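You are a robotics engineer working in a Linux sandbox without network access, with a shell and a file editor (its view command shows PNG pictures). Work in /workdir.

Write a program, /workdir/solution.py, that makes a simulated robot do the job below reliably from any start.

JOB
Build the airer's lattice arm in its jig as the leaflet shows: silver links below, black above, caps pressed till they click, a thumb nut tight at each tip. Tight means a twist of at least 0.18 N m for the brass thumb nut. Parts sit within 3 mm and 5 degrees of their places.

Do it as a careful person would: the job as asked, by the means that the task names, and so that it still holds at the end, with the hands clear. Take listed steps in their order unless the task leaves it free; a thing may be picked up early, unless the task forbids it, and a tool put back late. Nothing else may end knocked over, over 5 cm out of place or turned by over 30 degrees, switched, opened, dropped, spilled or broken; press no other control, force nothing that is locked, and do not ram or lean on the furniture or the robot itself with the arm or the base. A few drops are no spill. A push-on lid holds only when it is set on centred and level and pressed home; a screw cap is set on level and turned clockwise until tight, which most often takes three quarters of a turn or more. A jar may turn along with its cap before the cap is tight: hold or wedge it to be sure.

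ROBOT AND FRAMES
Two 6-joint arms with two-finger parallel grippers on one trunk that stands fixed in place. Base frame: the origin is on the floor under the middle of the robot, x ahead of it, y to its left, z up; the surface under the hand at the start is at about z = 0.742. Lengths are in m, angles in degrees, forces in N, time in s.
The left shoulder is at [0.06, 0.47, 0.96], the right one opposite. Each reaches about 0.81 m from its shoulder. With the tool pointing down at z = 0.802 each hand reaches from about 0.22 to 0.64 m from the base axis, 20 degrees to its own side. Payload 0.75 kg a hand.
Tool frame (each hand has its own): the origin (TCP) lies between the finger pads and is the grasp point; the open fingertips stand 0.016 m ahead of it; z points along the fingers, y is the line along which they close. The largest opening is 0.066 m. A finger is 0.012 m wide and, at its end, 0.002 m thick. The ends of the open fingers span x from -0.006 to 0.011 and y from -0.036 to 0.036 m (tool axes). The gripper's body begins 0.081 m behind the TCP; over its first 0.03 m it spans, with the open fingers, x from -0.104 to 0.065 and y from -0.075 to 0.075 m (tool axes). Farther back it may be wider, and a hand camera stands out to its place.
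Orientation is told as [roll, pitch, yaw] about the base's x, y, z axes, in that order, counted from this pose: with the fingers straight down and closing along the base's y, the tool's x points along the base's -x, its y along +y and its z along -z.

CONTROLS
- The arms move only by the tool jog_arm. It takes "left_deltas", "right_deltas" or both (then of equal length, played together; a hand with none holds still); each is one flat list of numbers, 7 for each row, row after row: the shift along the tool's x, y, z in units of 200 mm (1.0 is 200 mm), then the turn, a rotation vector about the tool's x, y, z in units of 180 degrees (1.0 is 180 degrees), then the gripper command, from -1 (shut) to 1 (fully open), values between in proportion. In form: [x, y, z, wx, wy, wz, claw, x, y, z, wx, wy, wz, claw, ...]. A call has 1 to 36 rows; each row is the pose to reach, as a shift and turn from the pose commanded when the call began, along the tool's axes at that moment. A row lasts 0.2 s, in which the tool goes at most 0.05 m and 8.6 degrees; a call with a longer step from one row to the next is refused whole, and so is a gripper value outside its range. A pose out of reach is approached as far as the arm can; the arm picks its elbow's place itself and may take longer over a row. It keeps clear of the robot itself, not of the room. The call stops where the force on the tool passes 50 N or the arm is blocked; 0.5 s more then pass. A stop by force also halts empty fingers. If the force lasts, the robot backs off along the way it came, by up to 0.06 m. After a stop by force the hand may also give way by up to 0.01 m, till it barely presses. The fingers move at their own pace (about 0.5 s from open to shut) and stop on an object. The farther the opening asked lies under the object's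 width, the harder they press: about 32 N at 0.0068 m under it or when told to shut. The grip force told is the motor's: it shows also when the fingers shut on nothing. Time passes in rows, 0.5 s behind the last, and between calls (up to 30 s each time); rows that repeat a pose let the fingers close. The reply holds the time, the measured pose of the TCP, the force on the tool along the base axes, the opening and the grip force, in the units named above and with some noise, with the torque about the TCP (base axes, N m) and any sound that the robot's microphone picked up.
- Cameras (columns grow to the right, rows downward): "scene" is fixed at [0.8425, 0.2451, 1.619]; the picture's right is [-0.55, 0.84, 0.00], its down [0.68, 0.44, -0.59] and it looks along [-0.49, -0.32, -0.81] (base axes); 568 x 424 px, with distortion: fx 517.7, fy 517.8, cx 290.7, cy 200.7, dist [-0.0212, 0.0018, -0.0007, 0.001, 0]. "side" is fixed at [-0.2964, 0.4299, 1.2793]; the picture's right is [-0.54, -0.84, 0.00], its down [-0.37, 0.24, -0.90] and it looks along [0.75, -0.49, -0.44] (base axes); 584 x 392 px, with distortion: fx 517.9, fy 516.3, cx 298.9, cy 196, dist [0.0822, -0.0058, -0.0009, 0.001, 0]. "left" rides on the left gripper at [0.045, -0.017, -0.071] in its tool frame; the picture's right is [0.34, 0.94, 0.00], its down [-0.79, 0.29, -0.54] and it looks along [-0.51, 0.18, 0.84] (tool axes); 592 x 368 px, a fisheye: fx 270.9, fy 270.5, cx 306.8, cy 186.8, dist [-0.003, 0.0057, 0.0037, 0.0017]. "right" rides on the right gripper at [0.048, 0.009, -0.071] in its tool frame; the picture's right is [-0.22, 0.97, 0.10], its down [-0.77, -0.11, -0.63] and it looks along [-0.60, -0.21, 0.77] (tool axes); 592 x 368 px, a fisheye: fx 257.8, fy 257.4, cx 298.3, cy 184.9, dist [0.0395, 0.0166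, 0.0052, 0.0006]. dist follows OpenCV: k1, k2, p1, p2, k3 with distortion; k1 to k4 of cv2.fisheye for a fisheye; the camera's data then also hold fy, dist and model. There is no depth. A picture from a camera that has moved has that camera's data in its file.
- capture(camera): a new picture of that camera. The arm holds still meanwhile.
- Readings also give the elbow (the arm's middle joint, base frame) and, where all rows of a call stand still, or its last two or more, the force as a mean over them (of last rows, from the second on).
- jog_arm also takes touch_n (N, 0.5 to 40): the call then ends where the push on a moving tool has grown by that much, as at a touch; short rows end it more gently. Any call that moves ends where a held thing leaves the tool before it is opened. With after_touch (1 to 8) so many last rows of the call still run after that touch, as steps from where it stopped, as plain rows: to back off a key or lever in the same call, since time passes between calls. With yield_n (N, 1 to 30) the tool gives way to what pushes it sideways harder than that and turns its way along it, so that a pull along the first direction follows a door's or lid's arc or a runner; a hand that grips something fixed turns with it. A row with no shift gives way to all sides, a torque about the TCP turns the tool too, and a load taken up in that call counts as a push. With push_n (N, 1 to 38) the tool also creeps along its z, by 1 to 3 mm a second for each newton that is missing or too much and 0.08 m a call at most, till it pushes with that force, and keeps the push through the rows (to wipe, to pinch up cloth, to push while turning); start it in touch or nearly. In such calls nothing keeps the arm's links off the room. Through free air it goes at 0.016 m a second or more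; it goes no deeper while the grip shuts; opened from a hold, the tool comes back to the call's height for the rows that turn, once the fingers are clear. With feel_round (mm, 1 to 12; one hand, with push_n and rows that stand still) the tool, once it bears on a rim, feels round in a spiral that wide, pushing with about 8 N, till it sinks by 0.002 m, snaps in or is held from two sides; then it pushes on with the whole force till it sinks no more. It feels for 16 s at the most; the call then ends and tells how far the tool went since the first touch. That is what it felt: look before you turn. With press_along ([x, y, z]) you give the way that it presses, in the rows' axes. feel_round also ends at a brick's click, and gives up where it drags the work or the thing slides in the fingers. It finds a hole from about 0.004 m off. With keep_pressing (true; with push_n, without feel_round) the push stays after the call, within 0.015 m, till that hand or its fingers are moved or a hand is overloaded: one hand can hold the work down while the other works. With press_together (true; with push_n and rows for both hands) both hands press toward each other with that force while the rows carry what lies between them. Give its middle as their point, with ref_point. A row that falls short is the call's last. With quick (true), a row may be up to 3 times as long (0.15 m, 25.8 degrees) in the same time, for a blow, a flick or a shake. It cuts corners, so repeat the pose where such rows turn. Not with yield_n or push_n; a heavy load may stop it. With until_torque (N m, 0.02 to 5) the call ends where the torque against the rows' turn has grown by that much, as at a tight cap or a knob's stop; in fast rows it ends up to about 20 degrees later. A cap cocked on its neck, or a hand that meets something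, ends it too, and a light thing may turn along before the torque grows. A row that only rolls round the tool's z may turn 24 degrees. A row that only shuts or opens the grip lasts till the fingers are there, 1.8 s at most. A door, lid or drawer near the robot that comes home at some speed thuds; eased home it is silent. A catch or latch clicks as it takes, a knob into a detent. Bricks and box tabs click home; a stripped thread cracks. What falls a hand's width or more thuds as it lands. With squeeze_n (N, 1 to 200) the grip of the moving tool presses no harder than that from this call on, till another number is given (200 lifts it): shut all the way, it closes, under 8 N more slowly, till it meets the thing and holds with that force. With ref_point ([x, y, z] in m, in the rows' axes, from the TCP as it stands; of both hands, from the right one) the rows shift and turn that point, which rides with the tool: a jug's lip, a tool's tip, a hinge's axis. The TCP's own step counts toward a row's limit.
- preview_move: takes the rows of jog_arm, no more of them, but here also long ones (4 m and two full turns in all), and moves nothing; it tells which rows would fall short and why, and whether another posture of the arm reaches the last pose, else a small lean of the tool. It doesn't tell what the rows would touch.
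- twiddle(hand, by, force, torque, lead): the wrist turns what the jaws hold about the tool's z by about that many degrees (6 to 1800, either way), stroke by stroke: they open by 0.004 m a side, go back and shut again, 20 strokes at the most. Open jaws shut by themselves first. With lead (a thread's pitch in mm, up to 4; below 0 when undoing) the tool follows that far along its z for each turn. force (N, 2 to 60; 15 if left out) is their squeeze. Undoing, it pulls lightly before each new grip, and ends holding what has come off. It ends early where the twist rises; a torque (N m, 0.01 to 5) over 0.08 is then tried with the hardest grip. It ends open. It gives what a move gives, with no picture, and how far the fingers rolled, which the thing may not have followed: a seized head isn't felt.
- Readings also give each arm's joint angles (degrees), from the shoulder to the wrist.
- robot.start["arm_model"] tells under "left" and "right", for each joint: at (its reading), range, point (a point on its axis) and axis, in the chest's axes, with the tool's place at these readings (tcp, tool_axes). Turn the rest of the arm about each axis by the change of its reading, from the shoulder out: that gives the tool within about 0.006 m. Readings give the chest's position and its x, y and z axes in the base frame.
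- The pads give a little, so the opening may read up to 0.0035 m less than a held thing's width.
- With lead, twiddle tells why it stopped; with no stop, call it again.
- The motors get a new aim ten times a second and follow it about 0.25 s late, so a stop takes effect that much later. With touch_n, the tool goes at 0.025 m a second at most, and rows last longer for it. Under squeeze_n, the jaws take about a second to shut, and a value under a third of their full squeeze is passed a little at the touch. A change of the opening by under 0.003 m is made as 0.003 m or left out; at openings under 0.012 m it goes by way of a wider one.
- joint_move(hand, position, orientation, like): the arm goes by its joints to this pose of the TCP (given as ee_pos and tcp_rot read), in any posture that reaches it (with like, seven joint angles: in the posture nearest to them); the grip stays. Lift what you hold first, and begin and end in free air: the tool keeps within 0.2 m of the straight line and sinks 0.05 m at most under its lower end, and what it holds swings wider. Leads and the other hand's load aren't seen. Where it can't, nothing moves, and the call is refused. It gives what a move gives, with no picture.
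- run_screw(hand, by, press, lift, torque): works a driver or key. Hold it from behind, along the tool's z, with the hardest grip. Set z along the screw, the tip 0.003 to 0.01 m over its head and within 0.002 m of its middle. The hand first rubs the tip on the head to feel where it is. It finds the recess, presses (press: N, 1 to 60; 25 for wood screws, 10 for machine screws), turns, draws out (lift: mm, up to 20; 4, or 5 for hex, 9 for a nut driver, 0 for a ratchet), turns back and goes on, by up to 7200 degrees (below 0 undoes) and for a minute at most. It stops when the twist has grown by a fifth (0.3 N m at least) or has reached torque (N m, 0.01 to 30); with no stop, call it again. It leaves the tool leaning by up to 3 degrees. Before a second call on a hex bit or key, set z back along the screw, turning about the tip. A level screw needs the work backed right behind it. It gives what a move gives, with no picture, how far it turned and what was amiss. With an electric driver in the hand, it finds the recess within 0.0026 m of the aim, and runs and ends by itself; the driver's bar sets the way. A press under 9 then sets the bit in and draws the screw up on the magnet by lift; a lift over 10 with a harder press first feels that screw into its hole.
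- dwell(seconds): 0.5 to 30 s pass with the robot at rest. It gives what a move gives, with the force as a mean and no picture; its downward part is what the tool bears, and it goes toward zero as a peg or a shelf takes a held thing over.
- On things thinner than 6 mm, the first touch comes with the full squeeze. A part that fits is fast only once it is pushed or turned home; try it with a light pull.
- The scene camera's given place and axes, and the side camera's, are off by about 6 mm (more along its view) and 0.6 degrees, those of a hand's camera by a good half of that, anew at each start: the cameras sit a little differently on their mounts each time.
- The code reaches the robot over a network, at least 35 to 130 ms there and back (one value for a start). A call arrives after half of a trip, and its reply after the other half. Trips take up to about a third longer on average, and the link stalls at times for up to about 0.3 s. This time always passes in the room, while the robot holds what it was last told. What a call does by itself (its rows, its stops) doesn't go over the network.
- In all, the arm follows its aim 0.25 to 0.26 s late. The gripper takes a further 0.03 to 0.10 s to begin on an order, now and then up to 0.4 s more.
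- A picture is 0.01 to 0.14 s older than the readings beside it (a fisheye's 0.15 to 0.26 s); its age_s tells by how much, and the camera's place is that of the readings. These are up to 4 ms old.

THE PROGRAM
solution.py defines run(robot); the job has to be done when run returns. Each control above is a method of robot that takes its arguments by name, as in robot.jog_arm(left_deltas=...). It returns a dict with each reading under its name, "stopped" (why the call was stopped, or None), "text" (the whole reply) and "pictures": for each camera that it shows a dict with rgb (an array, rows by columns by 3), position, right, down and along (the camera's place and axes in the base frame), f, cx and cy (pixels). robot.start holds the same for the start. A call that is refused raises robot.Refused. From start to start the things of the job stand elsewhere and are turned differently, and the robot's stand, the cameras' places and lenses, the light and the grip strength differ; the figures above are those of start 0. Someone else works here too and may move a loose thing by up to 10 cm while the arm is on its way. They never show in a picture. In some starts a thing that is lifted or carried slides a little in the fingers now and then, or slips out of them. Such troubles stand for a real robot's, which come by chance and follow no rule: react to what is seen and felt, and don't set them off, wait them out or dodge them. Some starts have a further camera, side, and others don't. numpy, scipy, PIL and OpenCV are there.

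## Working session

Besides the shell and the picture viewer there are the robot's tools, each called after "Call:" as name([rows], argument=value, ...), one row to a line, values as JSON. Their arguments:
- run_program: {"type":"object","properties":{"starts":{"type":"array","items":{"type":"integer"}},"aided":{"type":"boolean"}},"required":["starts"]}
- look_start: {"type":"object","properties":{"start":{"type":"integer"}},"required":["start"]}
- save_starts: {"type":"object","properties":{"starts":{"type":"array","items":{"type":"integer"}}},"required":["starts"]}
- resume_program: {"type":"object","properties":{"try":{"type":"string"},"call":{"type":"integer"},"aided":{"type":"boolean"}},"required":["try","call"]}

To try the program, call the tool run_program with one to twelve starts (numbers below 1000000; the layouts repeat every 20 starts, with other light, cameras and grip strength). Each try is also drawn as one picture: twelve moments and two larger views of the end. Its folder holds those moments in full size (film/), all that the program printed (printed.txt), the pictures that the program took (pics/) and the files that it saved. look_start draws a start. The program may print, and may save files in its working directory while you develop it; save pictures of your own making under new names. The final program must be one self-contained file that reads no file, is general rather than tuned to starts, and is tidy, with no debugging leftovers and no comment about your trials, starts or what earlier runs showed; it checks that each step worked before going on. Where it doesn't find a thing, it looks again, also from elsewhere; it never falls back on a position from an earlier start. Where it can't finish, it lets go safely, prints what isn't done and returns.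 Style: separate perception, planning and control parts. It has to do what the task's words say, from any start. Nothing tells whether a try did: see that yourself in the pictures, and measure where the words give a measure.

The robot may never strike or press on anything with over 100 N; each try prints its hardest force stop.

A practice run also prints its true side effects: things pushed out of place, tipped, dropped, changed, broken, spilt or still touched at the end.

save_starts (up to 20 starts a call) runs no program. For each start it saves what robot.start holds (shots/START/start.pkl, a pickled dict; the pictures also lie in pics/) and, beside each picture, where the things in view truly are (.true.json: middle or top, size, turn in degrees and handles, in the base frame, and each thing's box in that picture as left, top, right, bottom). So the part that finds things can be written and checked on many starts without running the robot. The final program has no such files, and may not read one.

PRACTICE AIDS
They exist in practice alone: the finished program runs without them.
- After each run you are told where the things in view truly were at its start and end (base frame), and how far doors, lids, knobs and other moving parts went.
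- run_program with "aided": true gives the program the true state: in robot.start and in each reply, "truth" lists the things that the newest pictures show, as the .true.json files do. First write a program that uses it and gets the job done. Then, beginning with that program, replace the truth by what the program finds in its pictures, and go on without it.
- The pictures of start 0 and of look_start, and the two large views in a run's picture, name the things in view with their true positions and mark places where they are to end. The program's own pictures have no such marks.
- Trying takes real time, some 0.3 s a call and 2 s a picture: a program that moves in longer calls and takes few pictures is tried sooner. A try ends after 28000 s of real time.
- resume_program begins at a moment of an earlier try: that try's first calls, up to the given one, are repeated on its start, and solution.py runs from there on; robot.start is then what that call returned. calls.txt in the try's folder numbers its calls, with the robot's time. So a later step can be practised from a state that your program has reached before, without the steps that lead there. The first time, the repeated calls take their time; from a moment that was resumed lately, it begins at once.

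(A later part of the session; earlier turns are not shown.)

```bash
cd /workdir && cat src/00_head.py src/10_edges.py src/12_shapes.py
```

```text
"""Builds the airer's lattice arm in its jig with two hands.

The leaflet's order is kept: long and short silver links, long and short black
links, eight caps, two thumb nuts.  Every grasp and every fit is guided by the
camera of the hand that does it, since the arms' own readings are too coarse.

Parts of this file: geometry, shapes of the things, perception, planning,
control, and the job itself.  Lengths are in metres and angles in radians.
"""
import itertools
from collections import namedtuple

import cv2
import numpy as np
from scipy.spatial.transform import Rotation

MM = 0.001
DEG = np.pi / 180
UP = np.array([0.0, 0.0, 1.0])
SIDES = ("left", "right")


class Failed(Exception):
    """A step did not work; the text says why."""


# =============================================================================
# Geometry
# =============================================================================

def rot_y(angle):
    c, s = np.cos(angle), np.sin(angle)
    return np.array([[c, 0, s], [0, 1, 0], [-s, 0, c]])


def rot_z(angle):
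    c, s = np.cos(angle), np.sin(angle)
    return np.array([[c, -s, 0], [s, c, 0], [0, 0, 1]])


def rot(vector):
    return cv2.Rodrigues(np.array(vector, float))[0]


def rotvec(matrix):
    return Rotation.from_matrix(matrix).as_rotvec()


def norm(vectors):
    return np.linalg.norm(vectors, axis=-1)


def unit(vectors):
    return vectors / np.maximum(norm(vectors), 1e-12)[..., None]


def wrap(angle, period=2 * np.pi):
    return (angle + period / 2) % period - period / 2


def ramp(value, zero, one):
    return np.clip((value - zero) / (one - zero), 0, 1)


def grid(*axes):
    """All combinations of the values on the axes, one a row."""
    return np.stack(np.meshgrid(*axes, indexing="ij"), -1).reshape(-1, len(axes))


def segment_distance(points, a, b):
    """Distance of points from the segments a-b; the arguments broadcast."""
    span = b - a
    along = np.sum((points - a) * span, -1) / np.maximum(np.sum(span * span, -1), 1e-12)
    return norm(points - a - np.clip(along, 0, 1)[..., None] * span)


class Pose:
    """A rigid motion: position p and axes R."""

    def __init__(self, p=(0, 0, 0), R=None):
        self.p = np.array(p, float)
        self.R = np.eye(3) if R is None else R

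    def __matmul__(self, other):
        return Pose(self.p + self.R @ other.p, self.R @ other.R)

    def __call__(self, points):
        return np.asarray(points, float) @ self.R.T + self.p

    def inverse(self):
        return Pose(-self.R.T @ self.p, self.R.T)

    def shifted(self, shift):
        return Pose(self.p + shift, self.R)

    def raised(self, height):
        return self.shifted(height * UP)

    def nudged(self, step):
        """Shifted by step[:3] and turned by step[3:6], both in the outer frame."""
        return Pose(self.p + step[:3], rot(step[3:6]) @ self.R)

    def step_to(self, other):
        return np.r_[other.p - self.p, rotvec(other.R @ self.R.T)]

    @property
    def yaw(self):
        return np.arctan2(self.R[1, 0], self.R[0, 0])

    @property
    def tilt(self):
        return np.arccos(np.clip(self.R[2, 2], -1, 1))


def jacobian(function, x, steps):
    """The function's value at x and its derivatives, one a column."""
    value = function(x)
    columns = [(function(x + step * axis) - value) / step
               for step, axis in zip(steps, np.eye(len(x)))]
    return value, np.stack(columns, -1)


# =============================================================================
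# Shapes of the things
# =============================================================================

# The qualities of a colour (see qualities()).  An edge's contrast tells which of
# them are higher inside the outline than outside.
LIGHT, BLUE, RED, BRASS, GREY = np.eye(5)


class Edges:
    """Points on outlines, with the direction along and out of each, and its contrast."""

    def __init__(self, points, along, outward, contrast):
        self.points = np.asarray(points, float)
        self.along = np.broadcast_to(np.asarray(along, float), self.points.shape)
        self.outward = np.broadcast_to(np.asarray(outward, float), self.points.shape)
        self.contrast = np.broadcast_to(contrast, (len(self.points), len(LIGHT)))

    def __len__(self):
        return len(self.points)

    def __getitem__(self, chosen):
        return Edges(self.points[chosen], self.along[chosen], self.outward[chosen], self.contrast[chosen])

    def placed(self, pose, scale=1.0):
        return Edges(pose(self.points * scale), self.along @ pose.R.T, self.outward @ pose.R.T, self.contrast)

    @staticmethod
    def join(parts):
        return Edges(*(np.concatenate([getattr(part, name) for part in parts])
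                       for name in ("points", "along", "outward", "contrast")))

    @staticmethod
    def line(a, b, outward, contrast, count):
        a, b = np.asarray(a, float), np.asarray(b, float)
        shares = (np.arange(count)[:, None] + 0.5) / count
        return Edges(a + shares * (b - a), unit(b - a), outward, contrast)

    @staticmethod
    def arc(centre, radius, contrast, count, first=0.0, sweep=2 * np.pi):
        angle = first + sweep * (np.arange(count) + 0.5) / count
        radial = np.c_[np.cos(angle), np.sin(angle), np.zeros(count)]
        return Edges(np.asarray(centre) + radius * radial, np.cross(UP, radial), radial, contrast)


class Prism:
    """An upright solid: all within radius of the segment a-b, from low to high."""

    def __init__(self, a, b, radius, low, high):
        self.a, self.b = np.array(a[:2], float), np.array(b[:2], float)
        self.radius, self.low, self.high = radius, low, high

    def hides(self, points, eye, margin):
        """Whether the solid, grown by margin, lies between the points and the eye."""
        rise = np.maximum(eye[2] - points[:, 2], 1e-6)
        enter = np.maximum((self.low - margin - points[:, 2]) / rise, 0)
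        leave = (self.high + margin - points[:, 2]) / rise
        shares = np.linspace(enter, leave, 7)[..., None]
        path = points[:, :2] + shares * (eye[:2] - points[:, :2])
        return (leave > enter) & (segment_distance(path, self.a, self.b).min(0) < self.radius + margin)

    def rim(self, contrast, spacing=2 * MM):
        """The outline of the top face."""
        a, b = np.r_[self.a, self.high], np.r_[self.b, self.high]
        count = int(np.pi * self.radius / spacing) + 2
        if norm(b - a) == 0:
            return Edges.arc(a, self.radius, contrast, 2 * count)
        side = np.cross(UP, unit(b - a))
        first = np.arctan2(side[1], side[0])
        return Edges.join(
            [Edges.arc(a, self.radius, contrast, count, first, np.pi),
             Edges.arc(b, self.radius, contrast, count, first + np.pi, np.pi)]
            + [Edges.line(a + self.radius * out, b + self.radius * out, out, contrast,
                          int(norm(b - a) / spacing / 1.5)) for out in (side, -side)])

    def silhouette(self, eye, contrast, spacing=2 * MM):
        """The outline as it is seen from the eye."""
        rim = self.rim(contrast, spacing)
        facing = np.sum(rim.outward * (eye - rim.points), -1) > 0
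        top = rim[facing != (eye[2] > self.high)]
        foot = rim[facing != (eye[2] < self.low)].placed(Pose((0, 0, self.low - self.high)))
        return Edges.join([top, foot] + self.flanks(eye, contrast, spacing))

    def flanks(self, eye, contrast, spacing=2 * MM):
        """The two upright lines that bound a cylinder as it is seen from the eye."""
        toward = eye[:2] - self.a
        if norm(self.b - self.a) > 0 or norm(toward) < 2 * self.radius:
            return []
        slant = norm(toward) / norm(eye - np.r_[self.a, self.high])
        lines = []
        for sign in (1, -1):
            angle = np.arctan2(toward[1], toward[0]) + sign * np.arccos(self.radius / norm(toward))
            out = rot_z(angle)[:, 0]
            foot = np.r_[self.a, 0] + self.radius * out
            lines.append(Edges.line(foot + self.low * UP, foot + self.high * UP, out, contrast,
                                    int((self.high - self.low) * slant / spacing) + 1))
        return lines


def cylinder(centre, radius, low, high):
    return Prism(centre, centre, radius, low, high)


# The kit's sizes are given at scale 1; its true scale is measured with the jig.
PITCH = 75 * MM
SPLAY = 40 * DEG

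# Crossings of the lattice as (across, along), link by link in the leaflet's
# order.  A short link's second crossing is a tip of the arm.
SILVER_SEATS = [((-1, 0), (0, -1), (1, -2)), ((-1, 2), (0, 1), (1, 0)), ((-1, -2), (0, -3)), ((1, 2), (0, 3))]
BLACK_SEATS = [((-1, 0), (0, 1), (1, 2)), ((-1, -2), (0, -1), (1, 0)), ((-1, 2), (0, 3)), ((1, -2), (0, -3))]
TIPS = [(0, 3), (0, -3)]
PIVOTS = [crossing for seat in SILVER_SEATS for crossing in seat if crossing not in TIPS]


def node(crossing):
    """Where a crossing lies in the jig's frame."""
    return PITCH * np.array([crossing[0] * np.sin(SPLAY), crossing[1] * np.cos(SPLAY), 0])


def spans(seats):
    return [(node(a), node(b)) for seat in seats for a, b in zip(seat, seat[1:])]


class JigShape:
    """The blue plate.  Its frame has x away from the robot and y along the arm."""

    name = "jig"
    half = np.array([68.9, 195.15, 0]) * MM
    foot = -4.05 * MM
    ground = -7.0 * MM
    seat = 13.7 * MM
    socket_top = 12.9 * MM
    stripe_top = 1.26 * MM

    def __init__(self):
        sockets = [node(crossing) for crossing in PIVOTS + TIPS]
        self.posts = [cylinder((a + b) / 2, 3.6 * MM, 0, 16.8 * MM) for a, b in spans(BLACK_SEATS)]
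        self.solids = [cylinder(centre, 9.35 * MM, 0, self.socket_top) for centre in sockets] + self.posts
        self.stripes = [Prism(a, b, 4.11 * MM, 0, self.stripe_top) for a, b in spans(SILVER_SEATS)]
        self.marks = [Edges.arc(centre + self.socket_top * UP, 6.1 * MM, -LIGHT, 16) for centre in sockets]
        for a, b in spans(SILVER_SEATS):
            inset, side = 11 * MM * unit(b - a), np.cross(UP, unit(b - a))
            for out in (side, -side):
                shift = 4.11 * MM * out + self.stripe_top * UP
                self.marks.append(Edges.line(a + inset + shift, b - inset + shift, out, -BLUE, 12))

    def edges(self, eye):
        corners = self.half * [(1, 1, 0), (-1, 1, 0), (-1, -1, 0), (1, -1, 0), (1, 1, 0)]
        lines = []
        for a, b in zip(corners, corners[1:]):
            out = unit(a + b)
            drop = self.foot * UP * (out @ (eye - a) > 0)
            lines.append(Edges.line(a + drop, b + drop, out, BLUE, int(norm(b - a) / (4 * MM))))
        return Edges.join(lines + self.marks)


class LinkShape:
    """A flat link along x, with its underside at z = 0."""

    is_link = True

    def __init__(self, name, joints):
        self.name = name
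        self.joints = PITCH * np.outer(np.arange(joints) - (joints - 1) / 2, [1, 0, 0])
        self.body = Prism(self.joints[0], self.joints[-1], self.radius, 0, self.height)
        self.solids = [self.body]
        self.symmetries = [0, np.pi]


class SilverLink(LinkShape):
    """A link with pins above and their heads below; a short one has its brass stud at +x."""

    radius = 8.0 * MM
    height = 3.0 * MM
    washer_top = 4.0 * MM
    pin_top = 18.6 * MM
    stud_top = 21.2 * MM
    foot = -5.2 * MM

    def __init__(self, name, joints):
        super().__init__(name, joints)
        self.has_stud = joints == 2
        tops = [self.pin_top, self.stud_top] if self.has_stud else [self.pin_top] * joints
        self.pins = [cylinder(joint, 3.1 * MM, self.washer_top, top) for joint, top in zip(self.joints, tops)]
        self.solids += self.pins
        if self.has_stud:
            self.symmetries = [0]

    def edges(self, eye):
        washers = Edges.join([Edges.arc(joint + self.washer_top * UP, 6 * MM, -LIGHT, 24) for joint in self.joints])
        far_rims = washers[np.sum(washers.outward * unit(eye - washers.points), -1) < 0.1]
        return Edges.join([self.body.rim(GREY + 0.6 * LIGHT, 1.5 * MM), far_rims])

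    @staticmethod
    def likeness(looks, wood):
        return ramp(looks @ GREY, -0.27, -0.12) * ramp((looks - wood) @ LIGHT, -0.45, -0.2)


class BlackLink(LinkShape):
    radius = 7.9 * MM
    height = 4.0 * MM
    hole = 3.6 * MM
    foot = 0.0
    has_stud = False

    def edges(self, eye):
        contrast = 0.7 * (GREY - LIGHT)
        holes = Edges.join([Edges.arc(joint + self.height * UP, self.hole, -contrast, 16) for joint in self.joints])
        sight = unit(eye - holes.points)
        near_rims = holes[(np.sum(holes.outward * sight, -1) > -0.05) & (sight[:, 2] > 0.68)]
        return Edges.join([self.body.silhouette(eye, contrast, 1.5 * MM), near_rims])

    @staticmethod
    def likeness(looks, wood):
        return ramp(looks @ GREY, -0.3, -0.15) * ramp((looks - wood) @ LIGHT, 0, -0.3)


class RoundShape:
    """A cap or nut, standing on z = 0 as it is fitted."""

    foot = 0.0
    is_link = has_stud = False
    joints = np.zeros((1, 3))
    symmetries = np.arange(0, 360, 15) * DEG

    def __init__(self):
        self.body = cylinder((0, 0), self.radius, 0, self.height)
        self.solids = [self.body]


class CapShape(RoundShape):
    name = "cap"
    radius = 7.45 * MM
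    height = 12.8 * MM

    def edges(self, eye):
        return self.body.silhouette(eye, RED, 1.2 * MM)

    @staticmethod
    def likeness(looks, wood):
        return ramp((looks - wood) @ RED, 0.35, 0.75)


class NutShape(RoundShape):
    name = "thumb nut"
    radius = 12.2 * MM
    height = 11.9 * MM
    hole = 3.1 * MM

    def edges(self, eye):
        return Edges.join([self.body.silhouette(eye, BRASS, 1.5 * MM),
                           Edges.arc(self.height * UP, self.hole, -LIGHT, 24)])

    @staticmethod
    def likeness(looks, wood):
        return ramp((looks - wood) @ BRASS, 0.12, 0.35)


JIG, CAP, NUT = JigShape(), CapShape(), NutShape()
LONG_SILVER, SHORT_SILVER = SilverLink("long silver link", 3), SilverLink("short silver link", 2)
LONG_BLACK, SHORT_BLACK = BlackLink("long black link", 3), BlackLink("short black link", 2)


class Fingers:
    """The fingers in the tool's frame, from points (x, distance behind the pad, z) in mm."""

    END = 15.6 * MM
    FRONT, BACK = 8.35 * MM, -1.4 * MM
    BLADE = [(8.4, 0, 15.6), (8.4, 2.2, 15.6), (-1.4, 0, 15.6), (-1.4, 2.2, 15.6), (16, 3.5, -22),
             (16, 18, -22), (-31, 8, -68), (-31, 35, -68), (10, 8, -68), (10, 35, -68)]
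    KNUCKLE = [(16, 4, -22), (16, 22, -22), (21, 5, -32), (21, 24, -32), (20, 6, -44),
               (20, 30, -44), (12, 8, -68), (12, 40, -68), (0, 8, -68), (0, 40, -68)]

    @staticmethod
    def points(points, sign, opening):
        return (np.array(points) * MM + [0, opening / 2, 0]) * [1, sign, 1]

    @classmethod
    def edges(cls, opening):
        lines = []
        for sign in (1, -1):
            for a, b, out, count in (((8.35, 2.2, 15.6), (14.7, 15.3, -15.5), (1, sign, 0), 20),
                                     ((7.3, 0, 15.6), (-0.4, 0, 15.6), (0, -sign, 1), 12),
                                     ((-1.4, 0, 15.6), (-17.5, 4.4, -29.5), (0, -sign, 0), 25)):
                lines.append(Edges.line(*cls.points([a, b], sign, opening), out, -LIGHT, count))
        return Edges.join(lines)

    @classmethod
    def outline(cls, opening):
        """Points along the corners of both blades, from the tips up."""
        tips, roots = np.array(cls.BLADE[:4]), [(16, 3.5, -22), (16, 18, -22), (-15, 3.5, -22), (-15, 18, -22)]
        points = np.concatenate([tips + share * (roots - tips) for share in (0, 0.1, 0.2, 0.4, 0.7, 1)])
        points = np.r_[points, (tips[:2] + tips[2:]) / 2]
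        return np.concatenate([cls.points(points, sign, opening) for sign in (1, -1)])

    @classmethod
    def hulls(cls, opening):
        for sign, corners in itertools.product((1, -1), (cls.BLADE, cls.KNUCKLE)):
            pairs = itertools.combinations(cls.points(corners, sign, opening), 2)
            yield np.concatenate([np.linspace(a, b, 6) for a, b in pairs])


class Thing:
    """A shape at a pose in the base frame, at the kit's scale."""

    def __init__(self, shape, pose, scale):
        self.shape, self.pose, self.scale = shape, pose, scale

    def at(self, pose):
        return Thing(self.shape, pose, self.scale)

    def point(self, local):
        return self.pose(np.asarray(local) * self.scale)

    def local(self, points):
        return self.pose.inverse()(points) / self.scale

    @property
    def middle(self):
        return self.point(self.shape.height / 2 * UP)

    def distance(self, points):
        """How far the points are from the thing's outline, seen from above."""
        a, b = self.point(self.shape.joints[[0, -1]] + self.shape.height / 2 * UP)[:, :2]
        return segment_distance(points[..., :2], a, b) - self.shape.radius * self.scale

    def solids(self):
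        """Upright solids that enclose the thing."""
        solids = []
        for solid in self.shape.solids:
            ends = self.point([np.r_[end, z] for end in (solid.a, solid.b) for z in (solid.low, solid.high)])
            radius = solid.radius * self.scale
            solids.append(Prism(ends[0], ends[-1], radius, ends[:, 2].min(),
                                ends[:, 2].max() + radius * np.sin(self.pose.tilt)))
        return solids

    def hides(self, points, eye, margin):
        points, eye = self.local(points), self.local(eye)
        return np.any([solid.hides(points, eye, margin) for solid in self.shape.solids], 0)


class ArmModel:
    """An arm's nominal kinematics: waist, shoulder, elbow, forearm roll, wrist pitch and roll."""

    def __init__(self, side, start):
        model = start["arm_model"][side]
        shoulder, elbow, wrist = np.array(model["point"])[[1, 3, 5]]
        self.side = side
        self.signs = np.array([-1, 1, 1, -1, 1, -1]) if side == "left" else np.ones(6)
        self.shoulder = start["chest position"] + shoulder
        self.upper, self.fore, self.hand = norm(np.diff([shoulder, elbow, wrist, model["tcp"]], axis=0))
        self.bend = np.arccos((elbow - shoulder)[2] / self.upper) - model["at"][1] * DEG

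    def frames(self, q):
        """The tool's pose, and a point on each joint's axis and that axis."""
        waist = rot_z(q[0])
        elbow = self.shoulder + self.upper * (waist @ rot_y(q[1] + self.bend))[:, 2]
        fore = waist @ rot_y(q[1] + q[2]) @ rot_z(q[3])
        wrist = elbow + self.fore * fore[:, 2]
        tool = fore @ rot_y(q[4]) @ rot_z(q[5])
        points = [self.shoulder, self.shoulder, elbow, wrist, wrist, wrist]
        axes = [UP, waist[:, 1], waist[:, 1], fore[:, 2], fore[:, 1], tool[:, 2]]
        return Pose(wrist + self.hand * tool[:, 2], tool), points, axes

    def pose(self, q):
        return self.frames(q)[0]

    def rates(self, q, focus=(0, 0, 0)):
        """Shift of a point of the tool, and the tool's turn, for a turn of each joint."""
        tool, points, axes = self.frames(q)
        return np.r_[np.cross(axes, tool(focus) - np.array(points)).T, np.array(axes).T]

    def joints(self, tool):
        """The joint angles for a pose; one that is out of reach gives a straight arm."""
        wrist = tool((0, 0, -self.hand)) - self.shoulder
        cosine = (wrist @ wrist - self.upper ** 2 - self.fore ** 2) / (2 * self.upper * self.fore)
        elbow = np.arccos(np.clip(cosine, -1, 1))
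        waist = np.arctan2(wrist[1], wrist[0])
        shoulder = np.arctan2(norm(wrist[:2]), wrist[2]) - np.arctan2(
            self.fore * np.sin(elbow), self.upper + self.fore * np.cos(elbow))
        rest = (rot_z(waist) @ rot_y(shoulder + elbow)).T @ tool.R
        return np.array([waist, shoulder - self.bend, elbow + self.bend, np.arctan2(rest[1, 2], rest[0, 2]),
                         np.arccos(np.clip(rest[2, 2], -1, 1)), np.arctan2(rest[2, 1], -rest[2, 0])])

    def read_pose(self, reply):
        turn = Rotation.from_euler("xyz", reply[self.side + "_tcp_rot"], degrees=True).as_matrix()
        return Pose(reply[self.side + "_ee_pos"], turn @ rot_y(np.pi))

    def read_joints(self, reply):
        """The told joint angles, made finer with the told pose."""
        q = np.delete(reply[self.side + "_joint angles"], 2) * DEG * self.signs
        weight = np.repeat([7.0, 1.0], 3)
        rates = weight[:, None] * self.rates(q)
        miss = weight * self.pose(q).step_to(self.read_pose(reply))
        return q + np.linalg.solve(rates.T @ rates + np.eye(6), rates.T @ miss)
```

```bash
cd /workdir && cat src/20_vision.py src/22_calib.py
```

```text
# =============================================================================
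# Perception: pictures and the fitting of outlines
# =============================================================================

class Picture:
    """One picture, its lens and the place that the robot tells for the camera."""

    def __init__(self, data, white=(1, 1, 1)):
        self.focal = np.array([data["f"], data.get("fy", data["f"])])
        self.centre = np.array([data["cx"], data["cy"]])
        self.fisheye = data.get("model") == "fisheye"
        self.dist = np.array(data.get("dist", np.zeros(5)), float)
        u, _, vt = np.linalg.svd(np.c_[data["right"], data["down"], data["along"]])
        self.told = Pose(data["position"], u @ vt)
        self.rgb = cv2.GaussianBlur(np.asarray(data["rgb"], np.float32), (0, 0), 0.7) / np.float32(white)
        self.white = white  # dbg
        self.usable = np.zeros(self.rgb.shape[:2], np.uint8)
        self.usable[3:-3, 3:-3] = 1
        if self.fisheye:
            self._cut_dark_corners()

    def _cut_dark_corners(self):
        rows, columns = np.indices(self.usable.shape)
        radius = np.hypot(columns - self.centre[0], rows - self.centre[1])
        lit = radius[self.rgb.max(2) > 20]
        if lit.size:
            self.usable[radius > np.percentile(lit, 99.9) - 5] = 0

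    def project(self, points):
        """Pixels of points that are given in the camera's frame."""
        xy, z = points[..., :2], points[..., 2]
        if self.fisheye:
            off_axis = np.maximum(norm(xy), 1e-9)
            angle = np.arctan2(off_axis, z)
            bend = np.polyval(np.r_[self.dist[::-1], 1], np.minimum(angle, 1.5) ** 2)
            flat = xy * (angle * bend / off_axis)[..., None]
        else:
            k1, k2, p1, p2, k3 = self.dist
            flat = xy / np.maximum(z, 1e-3)[..., None]
            x, y = np.moveaxis(np.clip(flat, -1, 1), -1, 0)
            r2 = x * x + y * y
            flat = flat * (1 + r2 * (k1 + r2 * (k2 + r2 * k3)))[..., None] + np.stack(
                [2 * p1 * x * y + p2 * (r2 + 2 * x * x), p1 * (r2 + 2 * y * y) + 2 * p2 * x * y], -1)
        return flat * self.focal + self.centre

    def rays(self, pixels):
        """Unit directions of pixels in the camera's frame."""
        flat = ((np.asarray(pixels, float) - self.centre) / self.focal).reshape(-1, 1, 2)
        undistort = cv2.fisheye.undistortPoints if self.fisheye else cv2.undistortPoints
        flat = undistort(flat, np.eye(3), self.dist)[:, 0]
        return unit(np.c_[flat, np.ones(len(flat))])

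    def cover(self, points):
        """Marks what lies behind a convex body (camera frame) as hidden."""
        hull = cv2.convexHull(np.round(self.project(points)).astype(np.int32))
        cv2.fillConvexPoly(self.usable, hull, 0)
        cv2.polylines(self.usable, [hull], True, 0, 7)

    def shows(self, pixels):
        return sample(self.usable, pixels, cv2.INTER_NEAREST) > 0


def sample(image, pixels, mode=cv2.INTER_LINEAR):
    """The image's values at an array of pixels."""
    flat = np.clip(pixels, -9, 9999).reshape(-1, 2).astype(np.float32)
    count = len(flat)
    block = np.resize(flat, (count // 512 + 1, 512, 2))
    values = cv2.remap(image, block, None, mode, borderMode=cv2.BORDER_REPLICATE)
    return values.reshape((-1,) + image.shape[2:])[:count].reshape(pixels.shape[:-1] + image.shape[2:])


def edge_pixels(picture, edges, points=None):
    """Pixels of edges (camera frame), and the directions there from inside to outside."""
    points = edges.points if points is None else points
    pixels = picture.project(points)
    along = unit(picture.project(points + 1e-4 * edges.along) - pixels)
    across = np.stack([along[..., 1], -along[..., 0]], -1)
    outward = picture.project(points + 1e-4 * edges.outward) - pixels
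    return pixels, across * np.where(np.sum(across * outward, -1) < 0, -1, 1)[..., None]


def qualities(rgb):
    """How light, blue, red, brassy and grey colours are; only the first depends on the light."""
    r, g, b = np.moveaxis(np.log(rgb + 5), -1, 0)
    tint = r - 2 * g + b
    return np.stack([(r + g + b) / 3, b - r, tint, g - b, -np.hypot(b - r, tint)], -1)


def edge_support(picture, edges, points, width):
    """For each placing of the edges' points, the summed evidence in the picture."""
    pixels, across = edge_pixels(picture, edges, points)
    inside, outside = (qualities(sample(picture.rgb, pixels + k * across)) for k in (-width, width))
    strength = np.sum((inside - outside) * edges.contrast, -1)
    return np.sum(np.tanh(strength / 0.4) * picture.shows(pixels), -1)


def measure_edges(picture, edges, reach):
    """Seeks each edge within reach (pixels): where it is, its normal, and whether found."""
    pixels, across = edge_pixels(picture, edges)
    offsets = np.arange(-reach - 3, reach + 3.01, 0.5)
    line = pixels[:, None] + offsets[:, None] * across[:, None]
    side = (across[:, ::-1] * [1, -1])[:, None]
    profile = sum(sample(picture.rgb, line + k * side) for k in (-1, 0, 1)) / 3
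    looks = qualities(profile)
    strength = np.sum(np.maximum((looks[:, :-6] - looks[:, 6:]) * edges.contrast[:, None], -0.05), -1)
    change = profile[:, :-6] - profile[:, 6:]
    offsets = offsets[3:-3]
    rows = np.arange(len(pixels))
    nearness = np.exp(-0.5 * (offsets / reach) ** 2) * (abs(offsets) <= reach)
    best = np.argmax(strength * nearness, 1)
    slope = np.sum((profile[:, 1:-5] - profile[:, 5:-1]) * unit(change[rows, best])[:, None], -1)
    close = abs(np.arange(len(offsets)) - best[:, None]) <= 2
    peak = np.argmax(np.where(close, slope, -np.inf), 1)
    before, top, after = (slope[rows, peak + k] for k in (-1, 0, 1))
    fraction = np.clip(0.5 * (after - before) / np.maximum(2 * top - before - after, 1e-6), -1, 1)
    seen = pixels + (offsets[peak] + 0.5 * fraction)[:, None] * across
    found = (strength[rows, best] > 0.1) & (top > 4) & picture.shows(pixels) & picture.shows(seen)
    return seen, across, found


class Fit:
    """The parameters that lay a model's edges on the edges in pictures.

    model(x) lists (picture, edges in that camera's frame), and spread tells how
    far x may be from zero, as standard deviations or as a covariance.
    """

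    EDGE_NOISE = 0.7

    def __init__(self, model, spread, reaches=(6, 3, 2), start=None):
        spread = np.asarray(spread, float)
        prior = np.diag(spread ** -2) if spread.ndim == 1 else np.linalg.inv(spread)
        self.x = np.zeros(len(prior)) if start is None else np.array(start, float)
        for reach in reaches:
            self._improve(model, prior, reach)

    def _improve(self, model, prior, reach):
        placed = model(self.x)
        seen, across, found = (np.concatenate(column) for column in
                               zip(*(measure_edges(picture, edges, reach) for picture, edges in placed)))

        def misses(x):
            pixels = np.concatenate([picture.project(edges.points) for picture, edges in model(x)])
            return np.sum((pixels - seen) * across, -1)

        miss, slopes = jacobian(misses, self.x, np.full(len(self.x), 1e-5))
        step = np.zeros(len(self.x))
        for tolerance in np.geomspace(reach, max(0.5, reach / 5), 6):
            weight = found / (1 + ((miss + slopes @ step) / tolerance) ** 2) ** 2 / self.EDGE_NOISE ** 2
            self.information = (slopes.T * weight) @ slopes
            self.covariance = np.linalg.inv(self.information + prior)
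            step = -self.covariance @ ((slopes.T * weight) @ miss + prior @ self.x)
        self.x = self.x + step
        self.miss = miss + slopes @ step
        self.agrees = found & (abs(self.miss) < 1.0)
        self.shown = np.concatenate([picture.shows(picture.project(edges.points)) for picture, edges in placed])
        self.count = int(self.agrees.sum())
        self.share = self.count / max(1, self.shown.sum())


# =============================================================================
# Perception: the jig, and where the hands and their cameras truly are
# =============================================================================

class View:
    """A picture with the true pose of its camera and, for a hand's camera, of the tool."""

    def __init__(self, picture, camera, tool=None):
        self.picture, self.camera, self.tool = picture, camera, tool
        self.into = camera.inverse()

    def pixels(self, points):
        return self.picture.project(self.into(points))

    def shows(self, points):
        return self.picture.shows(self.pixels(points))

    def looks(self, points):
        return qualities(sample(self.picture.rgb, self.pixels(points)))

    def on_level(self, pixels, height):
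        """Where the rays of pixels meet a level plane."""
        rays = self.picture.rays(pixels) @ self.camera.R.T
        return self.camera.p + rays * ((height - self.camera.p[2]) / np.minimum(rays[:, 2], -1e-3))[:, None]

    def edges_of(self, thing, others=()):
        """The thing's edges, in its own frame, that this view should show."""
        edges = thing.shape.edges(thing.local(self.camera.p))
        pixels = self.pixels(thing.point(edges.points))
        apart = np.diff(np.cumsum(norm(np.diff(pixels, axis=0, prepend=0))) // 2.5, prepend=0) > 0
        edges = edges[apart & self.picture.shows(pixels)]
        points = thing.point(edges.points)
        hidden = np.zeros(len(edges), bool)
        for other in [thing, *others]:
            if other.pose.tilt < 30 * DEG:
                hidden |= other.hides(points, self.camera.p, -0.3 * MM if other is thing else 0.8 * MM)
        return edges[~hidden]


def best_nudge(view, edges, pivot, covariance, widths):
    """Seeks the shift and turn about the pivot that lays edges (base frame) best on the picture."""
    draws = np.random.default_rng(0)
    root = np.linalg.cholesky(covariance)
    seen = edges.placed(view.into)
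    best = np.zeros((1, 6))
    for stage, width in enumerate(widths):
        count = 1200 if stage else 5000
        steps = np.resize(best, (count, 6)) + draws.normal(size=(count, 6)) @ root.T * 1.2 / 3.5 ** stage
        turns = Rotation.from_rotvec(steps[:, 3:]).as_matrix().transpose(0, 2, 1)
        points = view.into((edges.points - pivot) @ turns + pivot + steps[:, None, :3])
        best = steps[np.argsort(-edge_support(view.picture, seen, points, width))[:8]]
    return best[0]


def find_jig(views, level):
    """The jig's rough pose: the blue oblong with less blue all round it."""
    cell = 4 * MM
    xs, ys = np.arange(0.15, 0.8, cell), np.arange(-0.5, 0.5, cell)
    points = grid(xs, ys, [level]).reshape(len(xs), len(ys), 3)
    blue, seen = 0, 0
    for view in views:
        looks, shown = view.looks(points) @ BLUE, view.shows(points)
        if shown.any():
            blue = blue + shown * np.clip((looks - np.percentile(looks[shown], 60) - 0.2) / 0.3, 0, 1)
            seen = seen + shown
    blue = np.float32(blue / np.maximum(seen, 1))
    offsets = grid(np.arange(-45, 46) * cell, np.arange(-65, 66) * cell, [0]).reshape(91, 131, 3)
    best, pose = 0.4, None
    for yaw in np.arange(-24, 25, 2) * DEG:
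        beyond = np.max((abs(offsets @ rot_z(yaw)) - JIG.half)[..., :2], -1)
        inside, around = beyond < 0, (beyond > 0) & (beyond < 0.035)
        score = cv2.filter2D(blue, -1, np.float32(inside / inside.sum() - around / around.sum()))
        if score.max() > best:
            best, pose = score.max(), Pose(points.reshape(-1, 3)[score.argmax()], rot_z(yaw))
    return pose


class Calibration:
    """The jig's pose and scale and both arms' errors, fitted to all sightings of the jig.

    An arm's errors are the shift and tilt of its base, each joint's offset and
    gain, and the shift and tilt of its tool.  From here on, poses are in the
    jig's frame.
    """

    JIG_SPREAD = np.r_[0.02, 0.02, 0.012, 2 * DEG, 0.06]
    ARM_SPREAD = np.r_[[1 * MM] * 3, [0.25 * DEG] * 2, np.array([1, 0.6, 0.6, 3, 3, 3]) * DEG,
                       [0.004] * 6, [0.6 * MM] * 3, [0.3 * DEG] * 2]
    SCATTER = np.diag(np.repeat([0.3 * MM, 0.08 * DEG], 3) ** 2)
    ERRORS = {"left": slice(5, 27), "right": slice(27, 49)}

    def __init__(self, arms, rough_jig):
        self.arms, self.rough_jig = arms, rough_jig
        self.mounts, self.lenses = {}, {}
        self.sightings = []
        self.x = np.zeros(49)
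        self.refit()

    @property
    def scale(self):
        return 1 + self.x[4]

    @property
    def jig(self):
        return Thing(JIG, Pose(), self.scale)

    def base(self, x=None):
        """The pose of the robot's base frame."""
        x = self.x if x is None else x
        return self.rough_jig.nudged(np.r_[x[:3], 0, 0, x[3]]).inverse()

    def _errors(self, side, x):
        errors = (self.x if x is None else x)[self.ERRORS[side]]
        shoulder = Pose(self.arms[side].shoulder)
        base = self.base(x) @ shoulder.nudged(np.r_[errors[:5], 0]) @ shoulder.inverse()
        return base, errors[5:11], 1 + errors[11:17], Pose().nudged(np.r_[errors[17:], 0])

    def tool(self, side, joints, x=None):
        """The tool's true pose at these readings of the joints."""
        base, offsets, gains, flange = self._errors(side, x)
        return base @ self.arms[side].pose(joints * gains + offsets) @ flange

    def joints(self, side, tool):
        """The readings of the joints at which the tool truly has this pose."""
        base, offsets, gains, flange = self._errors(side, None)
        return (self.arms[side].joints(base.inverse() @ tool @ flange.inverse()) - offsets) / gains

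    def in_sight(self, side, points):
        """Whether points of the tool's frame are all in the picture of the hand's camera."""
        return View(self.lenses[side], self.mounts[side]).shows(points).all()

    def _in_jig(self, side, joints, seen):
        """The step from a camera's pose over the unscaled jig to the expected one, with its derivatives."""
        def miss(x):
            camera = self.tool(side, joints, x) @ self.mounts[side]
            return seen.step_to(Pose(camera.p / (1 + x[4]), camera.R))
        return jacobian(miss, self.x, np.full(len(self.x), 1e-5))

    def expect(self, side, joints):
        """The camera's pose over the unscaled jig, and the covariance of its error."""
        camera = self.tool(side, joints) @ self.mounts[side]
        pose = Pose(camera.p / self.scale, camera.R)
        slopes = self._in_jig(side, joints, pose)[1]
        return pose, slopes @ np.linalg.solve(self.information, slopes.T) + self.SCATTER

    def add(self, side, joints, seen, information):
        weight = np.linalg.solve(np.eye(6) + information @ self.SCATTER, information)
        self.sightings.append((side, joints, seen, weight))
        self._absorb(self.sightings[-1:])

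    def refit(self):
        """Takes all sightings in anew, starting from the present estimate."""
        self.information = np.diag(np.r_[self.JIG_SPREAD, self.ARM_SPREAD, self.ARM_SPREAD] ** -2.0)
        self.pull = np.zeros(len(self.x))
        self._absorb(self.sightings)

    def _absorb(self, sightings):
        for side, joints, seen, weight in sightings:
            miss, slopes = self._in_jig(side, joints, seen)
            self.information += slopes.T @ weight @ slopes
            self.pull += slopes.T @ weight @ (slopes @ self.x - miss)
        self.x = np.linalg.solve(self.information, self.pull)


class HandCamera:
    """Turns a hand camera's pictures into views, and calibrates itself on the way."""

    MOUNT_SPREAD = np.r_[2 * MM, 2 * MM, 5 * MM, [0.35 * DEG] * 3]
    FULL_OPENING = 0.066

    def __init__(self, side, start, calibration):
        self.side, self.calibration = side, calibration
        calibration.lenses[side] = Picture(start["pictures"][side])
        self.told_mount = calibration.arms[side].read_pose(start).inverse() @ calibration.lenses[side].told
        calibration.mounts[side] = self.told_mount
        self.finger_pictures = []
        self.whites = []

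    def view(self, data, joints, opening, things, held=None):
        """held is the thing in the fingers, with its pose in the tool's frame."""
        if opening > self.FULL_OPENING - 0.5 * MM and len(self.finger_pictures) < 5:
            self.finger_pictures.append((Picture(data), Fingers.edges(opening)))
            self._fit_mount()
        mount = self.calibration.mounts[self.side]
        picture = Picture(data, np.median(self.whites, 0) if self.whites else (1, 1, 1))
        for hull in Fingers.hulls(opening):
            picture.cover(mount.inverse()(hull))
        if held:
            things = [*things, Thing(held.shape, self.calibration.tool(self.side, joints) @ held.pose, held.scale)]
        camera = self._sight_jig(picture, joints, things)
        self.saw_jig = camera is not None
        camera = camera or self.calibration.tool(self.side, joints) @ mount
        view = View(picture, camera, camera @ mount.inverse())
        if self.saw_jig and len(self.whites) < 6:
            self._note_white(View(Picture(data), camera), view)
        return view

    def _fit_mount(self):
        """Finds the camera's place on the hand from the outlines of the open fingers."""
        steps = np.arange(-7, 7.1) * MM
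        shifts = grid(steps, steps, 2.2 * steps)
        support = 0
        for picture, edges in self.finger_pictures[-3:]:
            seen = edges[::2].placed(self.told_mount.inverse())
            support = support + edge_support(picture, seen, seen.points - shifts[:, None], 3)

        def model(x):
            into = (self.told_mount @ Pose().nudged(x)).inverse()
            return [(picture, edges.placed(into)) for picture, edges in self.finger_pictures]

        fit = Fit(model, self.MOUNT_SPREAD, (4, 2), np.r_[shifts[np.argmax(support)], 0, 0, 0])
        self.calibration.mounts[self.side] = self.told_mount @ Pose().nudged(fit.x)
        self.calibration.refit()

    def _sight_jig(self, picture, joints, things):
        """The camera's pose by the jig's outlines, or None if too little of them shows."""
        expected, covariance = self.calibration.expect(self.side, joints)

        def scaled(pose):
            return Pose(pose.p * self.calibration.scale, pose.R)

        def visible(step):
            return View(picture, scaled(expected.nudged(step))).edges_of(self.calibration.jig, things)

        step, stages = np.zeros(6), [(4, 2)]
        doubt = np.sqrt(np.trace(covariance[3:, 3:]) + np.trace(covariance[:3, :3]) / expected.p[2] ** 2)
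        if doubt > 0.8 * DEG and len(visible(step)) > 40:
            edges = visible(step)
            nudge = best_nudge(View(picture, expected), edges[::len(edges) // 120 + 1], expected.p,
                               covariance, (7, 4, 2))
            step, stages = -np.r_[rot(-nudge[3:]) @ nudge[:3], nudge[3:]], [(8, 5), (3, 2)]
        for reaches in stages:
            edges = visible(step)
            if len(edges) < 40:
                return None
            fit = Fit(lambda x: [(picture, edges.placed(expected.nudged(x).inverse()))], covariance, reaches, step)
            step = fit.x
        self.fit = fit
        if fit.share < 0.6 or step @ np.linalg.solve(covariance, step) > 60:
            return None
        unpulled = np.linalg.solve(fit.information + 1e-3 * np.linalg.inv(covariance),
                                   np.linalg.solve(fit.covariance, step))
        self.calibration.add(self.side, joints, expected.nudged(unpulled), fit.information)
        return scaled(expected.nudged(step))

    def _note_white(self, raw, view):
        """Notes the colour cast, which shows on the jig's white stripes."""
        points = np.concatenate([np.linspace(a, b, 11)[3:-3] for a, b in spans(SILVER_SEATS)])
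        points = self.calibration.jig.point(points + JIG.stripe_top * UP)
        colours = sample(raw.picture.rgb, raw.pixels(points))[view.shows(points)]
        colours = colours[colours.max(1) < 240]
        if len(colours) > 3:
            self.whites.append(np.median(colours / colours.mean(1, keepdims=True), 0))
```

```bash
cd /workdir && cat src/24_things.py src/30_plan.py
```

```text
# =============================================================================
# Perception: the board and the loose things
# =============================================================================

def spread(sideways, height, tilt, yaw):
    """A tolerance or a doubt about a pose, from millimetres and degrees."""
    return np.r_[np.array([sideways, sideways, height]) * MM, np.array([tilt, tilt, yaw]) * DEG]


class Board:
    """The wooden board under the jig, with the rails of its two racks."""

    USUAL = np.array([-0.165, 0.113, 0.4])
    THICKNESS = 11.5 * MM
    RAIL_HEIGHT = 14 * MM

    def __init__(self, views, jig):
        self.jig, self.top = jig, JIG.ground * jig.scale
        chosen = [(view, view.shows(self._edges(self.USUAL).points)) for view in views]
        fit = Fit(lambda x: [(view.picture, self._edges(self.USUAL + x)[shown].placed(view.into))
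                             for view, shown in chosen if shown.any()], [8 * MM] * 3, (14, 6, 2))
        self.near, self.far, self.half = self.USUAL + fit.x
        self.rails = [Prism((0.85 * self.near, y), (0.36 * self.far, y), 3 * MM, self.top, self.top + self.RAIL_HEIGHT)
                      for y in self.half * np.array([-0.816, -0.713, 0.713, 0.816])]

    def _edges(self, sizes):
        near, far, half = sizes
        corners = np.c_[[far, near, near, far, far], [half, half, -half, -half, half], [self.top] * 5]
        return Edges.join([Edges.line(a, b, np.cross(unit(b - a), UP), -BLUE, 40) for a, b in zip(corners, corners[1:])])

    def beyond(self, points):
        """How far points lie outside the board's edge."""
        x, y = points[..., 0], points[..., 1]
        return np.max([self.near - x, x - self.far, abs(y) - self.half], 0)

    def beyond_jig(self, points):
        return np.max(abs(points[..., :2]) - JIG.half[:2] * self.jig.scale, -1)

    def level(self, points):
        """The height of the jig's plate, the board or the table under the points."""
        return np.where(self.beyond_jig(points) < 0, 0, self.top - self.THICKNESS * (self.beyond(points) > 0))

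    def wood(self, view):
        """How the bare board looks in a view."""
        points = grid(np.arange(self.near, self.far, 0.008), np.arange(-self.half, self.half, 0.008), [self.top])
        points = points[(self.beyond_jig(points) > 0) & view.shows(points)]
        return np.median(view.looks(points), 0) if len(points) > 20 else qualities(np.array([135, 108, 73]))


class Sighting:
    """A thing's pose fitted to views, starting from a guess and its doubt along the given axes."""

    def __init__(self, guess, views, others, doubt, reaches=((8, 4), (3, 2)), axes=None):
        frame = Pose(guess.middle, axes)

        def pose(x):
            return frame @ Pose().nudged(x) @ frame.inverse() @ guess.pose

        self.thing, self.step = guess, np.zeros(6)
        self.count = self.share = self.last_share = 0
        for stage in reaches:
            seen = [(view, view.edges_of(self.thing, others)) for view in views]
            last = len(seen[-1][1])
            seen = [(view, edges) for view, edges in seen if len(edges)]
            if not seen:
                return
            fit = Fit(lambda x: [(view.picture, edges.placed(view.into @ pose(x), guess.scale))
                                 for view, edges in seen], doubt, stage, self.step)
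            self.thing, self.step = guess.at(pose(fit.x)), fit.x
        self.fit = fit
        self.count, self.share, self.doubt = fit.count, fit.share, np.sqrt(np.diag(fit.covariance))
        self.last_share = fit.agrees[-last:].mean() if last > 12 else 0

    @property
    def score(self):
        return self.count * self.share


def glimpses(shape, view, board, level, known=()):
    """Rough poses at which a view shows the shape's colour and size, the likeliest first."""
    cell, scale = 2 * MM, board.jig.scale
    xs, ys = np.arange(-0.27, 0.16, cell), np.arange(-0.48, 0.48, cell)
    points = grid(xs, ys, [level + shape.height * scale * (1 if shape.is_link else 0.5)]).reshape(len(xs), len(ys), 3)
    shown = view.shows(points) & (unit(view.camera.p - points)[..., 2] > 0.55)
    like = np.float32(shape.likeness(view.looks(points), board.wood(view)) * shown)
    for thing in known:
        shown &= thing.distance(points) > 2 * MM
    shown = np.float32(shown)
    reach = int((shape.joints[-1, 0] + shape.radius) * scale / cell) + 5
    offsets = grid(*[np.arange(-reach, reach + 1) * cell] * 2).reshape(2 * reach + 1, -1, 2)
    yaws = np.arange(0, 180 if shape.is_link else 1, 3) * DEG
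    scores = []
    for yaw in yaws:
        beyond = Thing(shape, Pose(R=rot_z(yaw)), scale).distance(offsets)
        inside, around = (np.float32(mask / mask.sum()) for mask in (beyond < -MM, abs(beyond - 5 * MM) < 3 * MM))
        scores.append(cv2.filter2D((like - 0.4) * shown, -1, inside) - cv2.filter2D(like * shown, -1, around) / 2)
    scores, turns = np.max(scores, 0), yaws[np.argmax(scores, 0)]
    while scores.max() > 0.25:
        best = np.unravel_index(scores.argmax(), scores.shape)
        thing = Thing(shape, Pose(np.r_[points[best][:2], level], rot_z(turns[best])), scale)
        thing.glimpse = scores.max()
        yield thing
        scores[thing.distance(points) < 6 * MM] = 0


# =============================================================================
# Planning
# =============================================================================

def pointing(position, heading, lean):
    """The tool with its fingers down, their tips leaning toward the heading and its camera behind."""
    return Pose(position, rot_z(heading) @ rot_y(np.pi - lean))


def pinch(point, heading, lean, depth, across=(Fingers.FRONT + Fingers.BACK) / 2):
    """The tool with the point between its pads and its fingertips' lowest corner depth below that."""
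    tool = pointing(point, heading, lean)
    corner = Fingers.FRONT if lean > 0 else Fingers.BACK
    behind = (depth - (corner - across) * np.sin(lean)) / np.cos(lean)
    return tool @ Pose((-across, 0, behind - Fingers.END))


def seat(shape, crossings, scale):
    """The thing as it is to sit in the finished arm."""
    first, last = node(crossings[0]), node(crossings[-1])
    height = JIG.seat
    if not isinstance(shape, SilverLink):
        height += SilverLink.washer_top + (0 if shape.is_link else BlackLink.height)
    yaw = np.arctan2(last[1] - first[1], last[0] - first[0])
    return Thing(shape, Pose(((first + last) / 2 + height * UP) * scale, rot_z(yaw)), scale)


class Obstacles:
    """All that stands on the bench, for telling how much room there is."""

    def __init__(self, board, things):
        self.board = board
        solids = board.rails + [solid for thing in [board.jig, *things] for solid in thing.solids()]
        self.a, self.b, self.radius, self.high = (np.array([getattr(solid, name) for solid in solids])
                                                  for name in ("a", "b", "radius", "high"))

    def room(self, points):
        """For each point, the distance from the nearest solid."""
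        beside = segment_distance(points[..., None, :2], self.a, self.b) - self.radius
        return np.maximum(beside, points[..., None, 2] - self.high).min(-1)


# One hand takes the thing with the grip and brings it to the goal.
Transfer = namedtuple("Transfer", "cost side grip thing goal")
NO_WAY = Transfer(np.inf, None, None, None, None)


class Planner:
    """Chooses hands and grips."""

    PLAY = 5 * MM
    LEANS = np.arange(0, 36, 5) * DEG

    def __init__(self, calibration):
        self.calibration = calibration

    @classmethod
    def opening(cls, thing):
        return 2 * (thing.shape.radius * thing.scale + cls.PLAY)

    def strain(self, side, tool):
        """How awkward a pose is for an arm; infinite if it can't work there."""
        _, _, elbow, twist, pitch, roll = abs(self.calibration.joints(side, tool.raised(0.03))) / DEG
        if elbow < 36 or twist > 100 or not 15 < pitch < 105 or roll > 165:
            return np.inf
        return (max(0, 65 - elbow) / 15) ** 2 + (roll / 130) ** 2 + (twist / 60) ** 2

    def grips(self, side, thing):
        """The ways to take a thing, as a cost and the tool's pose in the thing's frame."""
        shape, scale = thing.shape, thing.scale
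        middle = shape.height * scale / 2
        if shape is NUT:
            return [(0, pinch(middle * UP, 0, 0, middle - 3 * MM, across=0))]
        if shape is CAP:
            return [((lean / (15 * DEG)) ** 2, pinch(middle * UP, 0, lean, middle - 2.5 * MM)) for lean in self.LEANS]
        grips, end = [], shape.joints[-1, 0] * scale
        for inset, heading, lean in grid(np.arange(20, 46, 5) * MM, [0, np.pi][:1 + shape.has_stud], self.LEANS):
            point = ((inset * scale - end) * np.cos(heading), 0, middle)
            grip = pinch(point, heading, lean, middle + 3 * MM + 3 * MM * np.sin(lean))
            near_end = grip.inverse()([(-(end + 11 * MM) * np.cos(heading), 0, middle)])
            cost = (lean / (20 * DEG)) ** 2 + ((inset - 37 * MM) / (15 * MM)) ** 2
            grips.append((cost + 4 * (not self.calibration.in_sight(side, near_end)), grip))
        return grips

    def stance(self, side, thing, grip, obstacles):
        """The best use of a grip, as a cost and the thing, turned by one of its symmetries."""
        options = [thing.at(thing.pose @ Pose(R=rot_z(turn))) for turn in thing.shape.symmetries]
        outline = Fingers.outline(self.opening(thing))
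        best = np.inf, None
        for cost, option in sorted(((self.strain(side, o.pose @ grip), o) for o in options), key=lambda o: o[0]):
            if cost >= best[0]:
                break
            room = obstacles.room((option.pose @ grip)(outline)).min()
            cost += (max(0, 4 * MM - room) / (1.5 * MM)) ** 2
            if cost < best[0]:
                best = cost, option
        return best

    def ways(self, thing, obstacles):
        """All the ways in which a hand can hold a thing where it is."""
        ways = []
        for side in SIDES:
            for cost, grip in self.grips(side, thing):
                more, turned = self.stance(side, thing, grip, obstacles)
                if turned:
                    ways.append(Transfer(cost + more, side, grip, turned, turned))
        return sorted(ways, key=lambda way: way.cost)

    def transfer(self, ways, goal, obstacles):
        """The best of these ways to bring the thing to a goal."""
        best = NO_WAY
        for way in ways:
            if way.cost < best.cost:
                more, turned = self.stance(way.side, goal, way.grip, obstacles)
                if way.cost + more < best.cost:
                    best = way._replace(cost=way.cost + more, goal=turned)
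        return best

    def free_spots(self, thing, obstacles, count):
        """Level places with room for the thing where both arms reach well, the best first."""
        board, base = obstacles.board, self.calibration.base()
        yaws = np.arange(0, 360, 15) * DEG if thing.shape.is_link else [0]
        spots = grid(np.arange(board.near, 0.03, 0.008), np.arange(-0.2, 0.2, 0.012), yaws)
        rim = thing.shape.body.rim(GREY, 6 * MM).points * thing.scale
        rims = np.array([Pose((x, y, board.top), rot_z(yaw))(rim) for x, y, yaw in spots])
        from_jig = board.beyond_jig(rims)
        level = np.minimum(-board.beyond(rims).max(1) - 4 * MM, np.maximum(from_jig.min(1), -from_jig.max(1)))
        spots, rims = spots[level > 2 * MM], rims[level > 2 * MM]
        room = np.array([obstacles.room(points).min() for points in rims])
        reach = np.max([norm(spots[:, :2] - base(arm.shoulder)[:2]) for arm in self.calibration.arms.values()], 0)
        crowding = (np.maximum(0, 14 * MM - room) / (4 * MM)) ** 2
        rank = crowding + np.maximum(0, reach - 0.56) / 0.03 + np.random.default_rng(0).random(len(spots))
        for index in [index for index in np.argsort(rank) if room[index] > 3 * MM][:count]:
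            x, y, yaw = spots[index]
            height = board.level(spots[index]) - thing.shape.foot * thing.scale
            yield crowding[index], thing.at(Pose((x, y, height), rot_z(yaw)))

    def relay(self, ways, goal, obstacles):
        """The best move to a free spot from which a hand can take the thing on to the goal."""
        onward, best = self.ways(goal, obstacles)[:30], NO_WAY
        for cost, spot in self.free_spots(goal, obstacles, 80):
            cost += self.transfer(onward, spot, obstacles).cost
            if cost < best.cost:
                first = self.transfer(ways[:30], spot, obstacles)
                if cost + first.cost < best.cost:
                    best = first._replace(cost=cost + first.cost)
        return best
```

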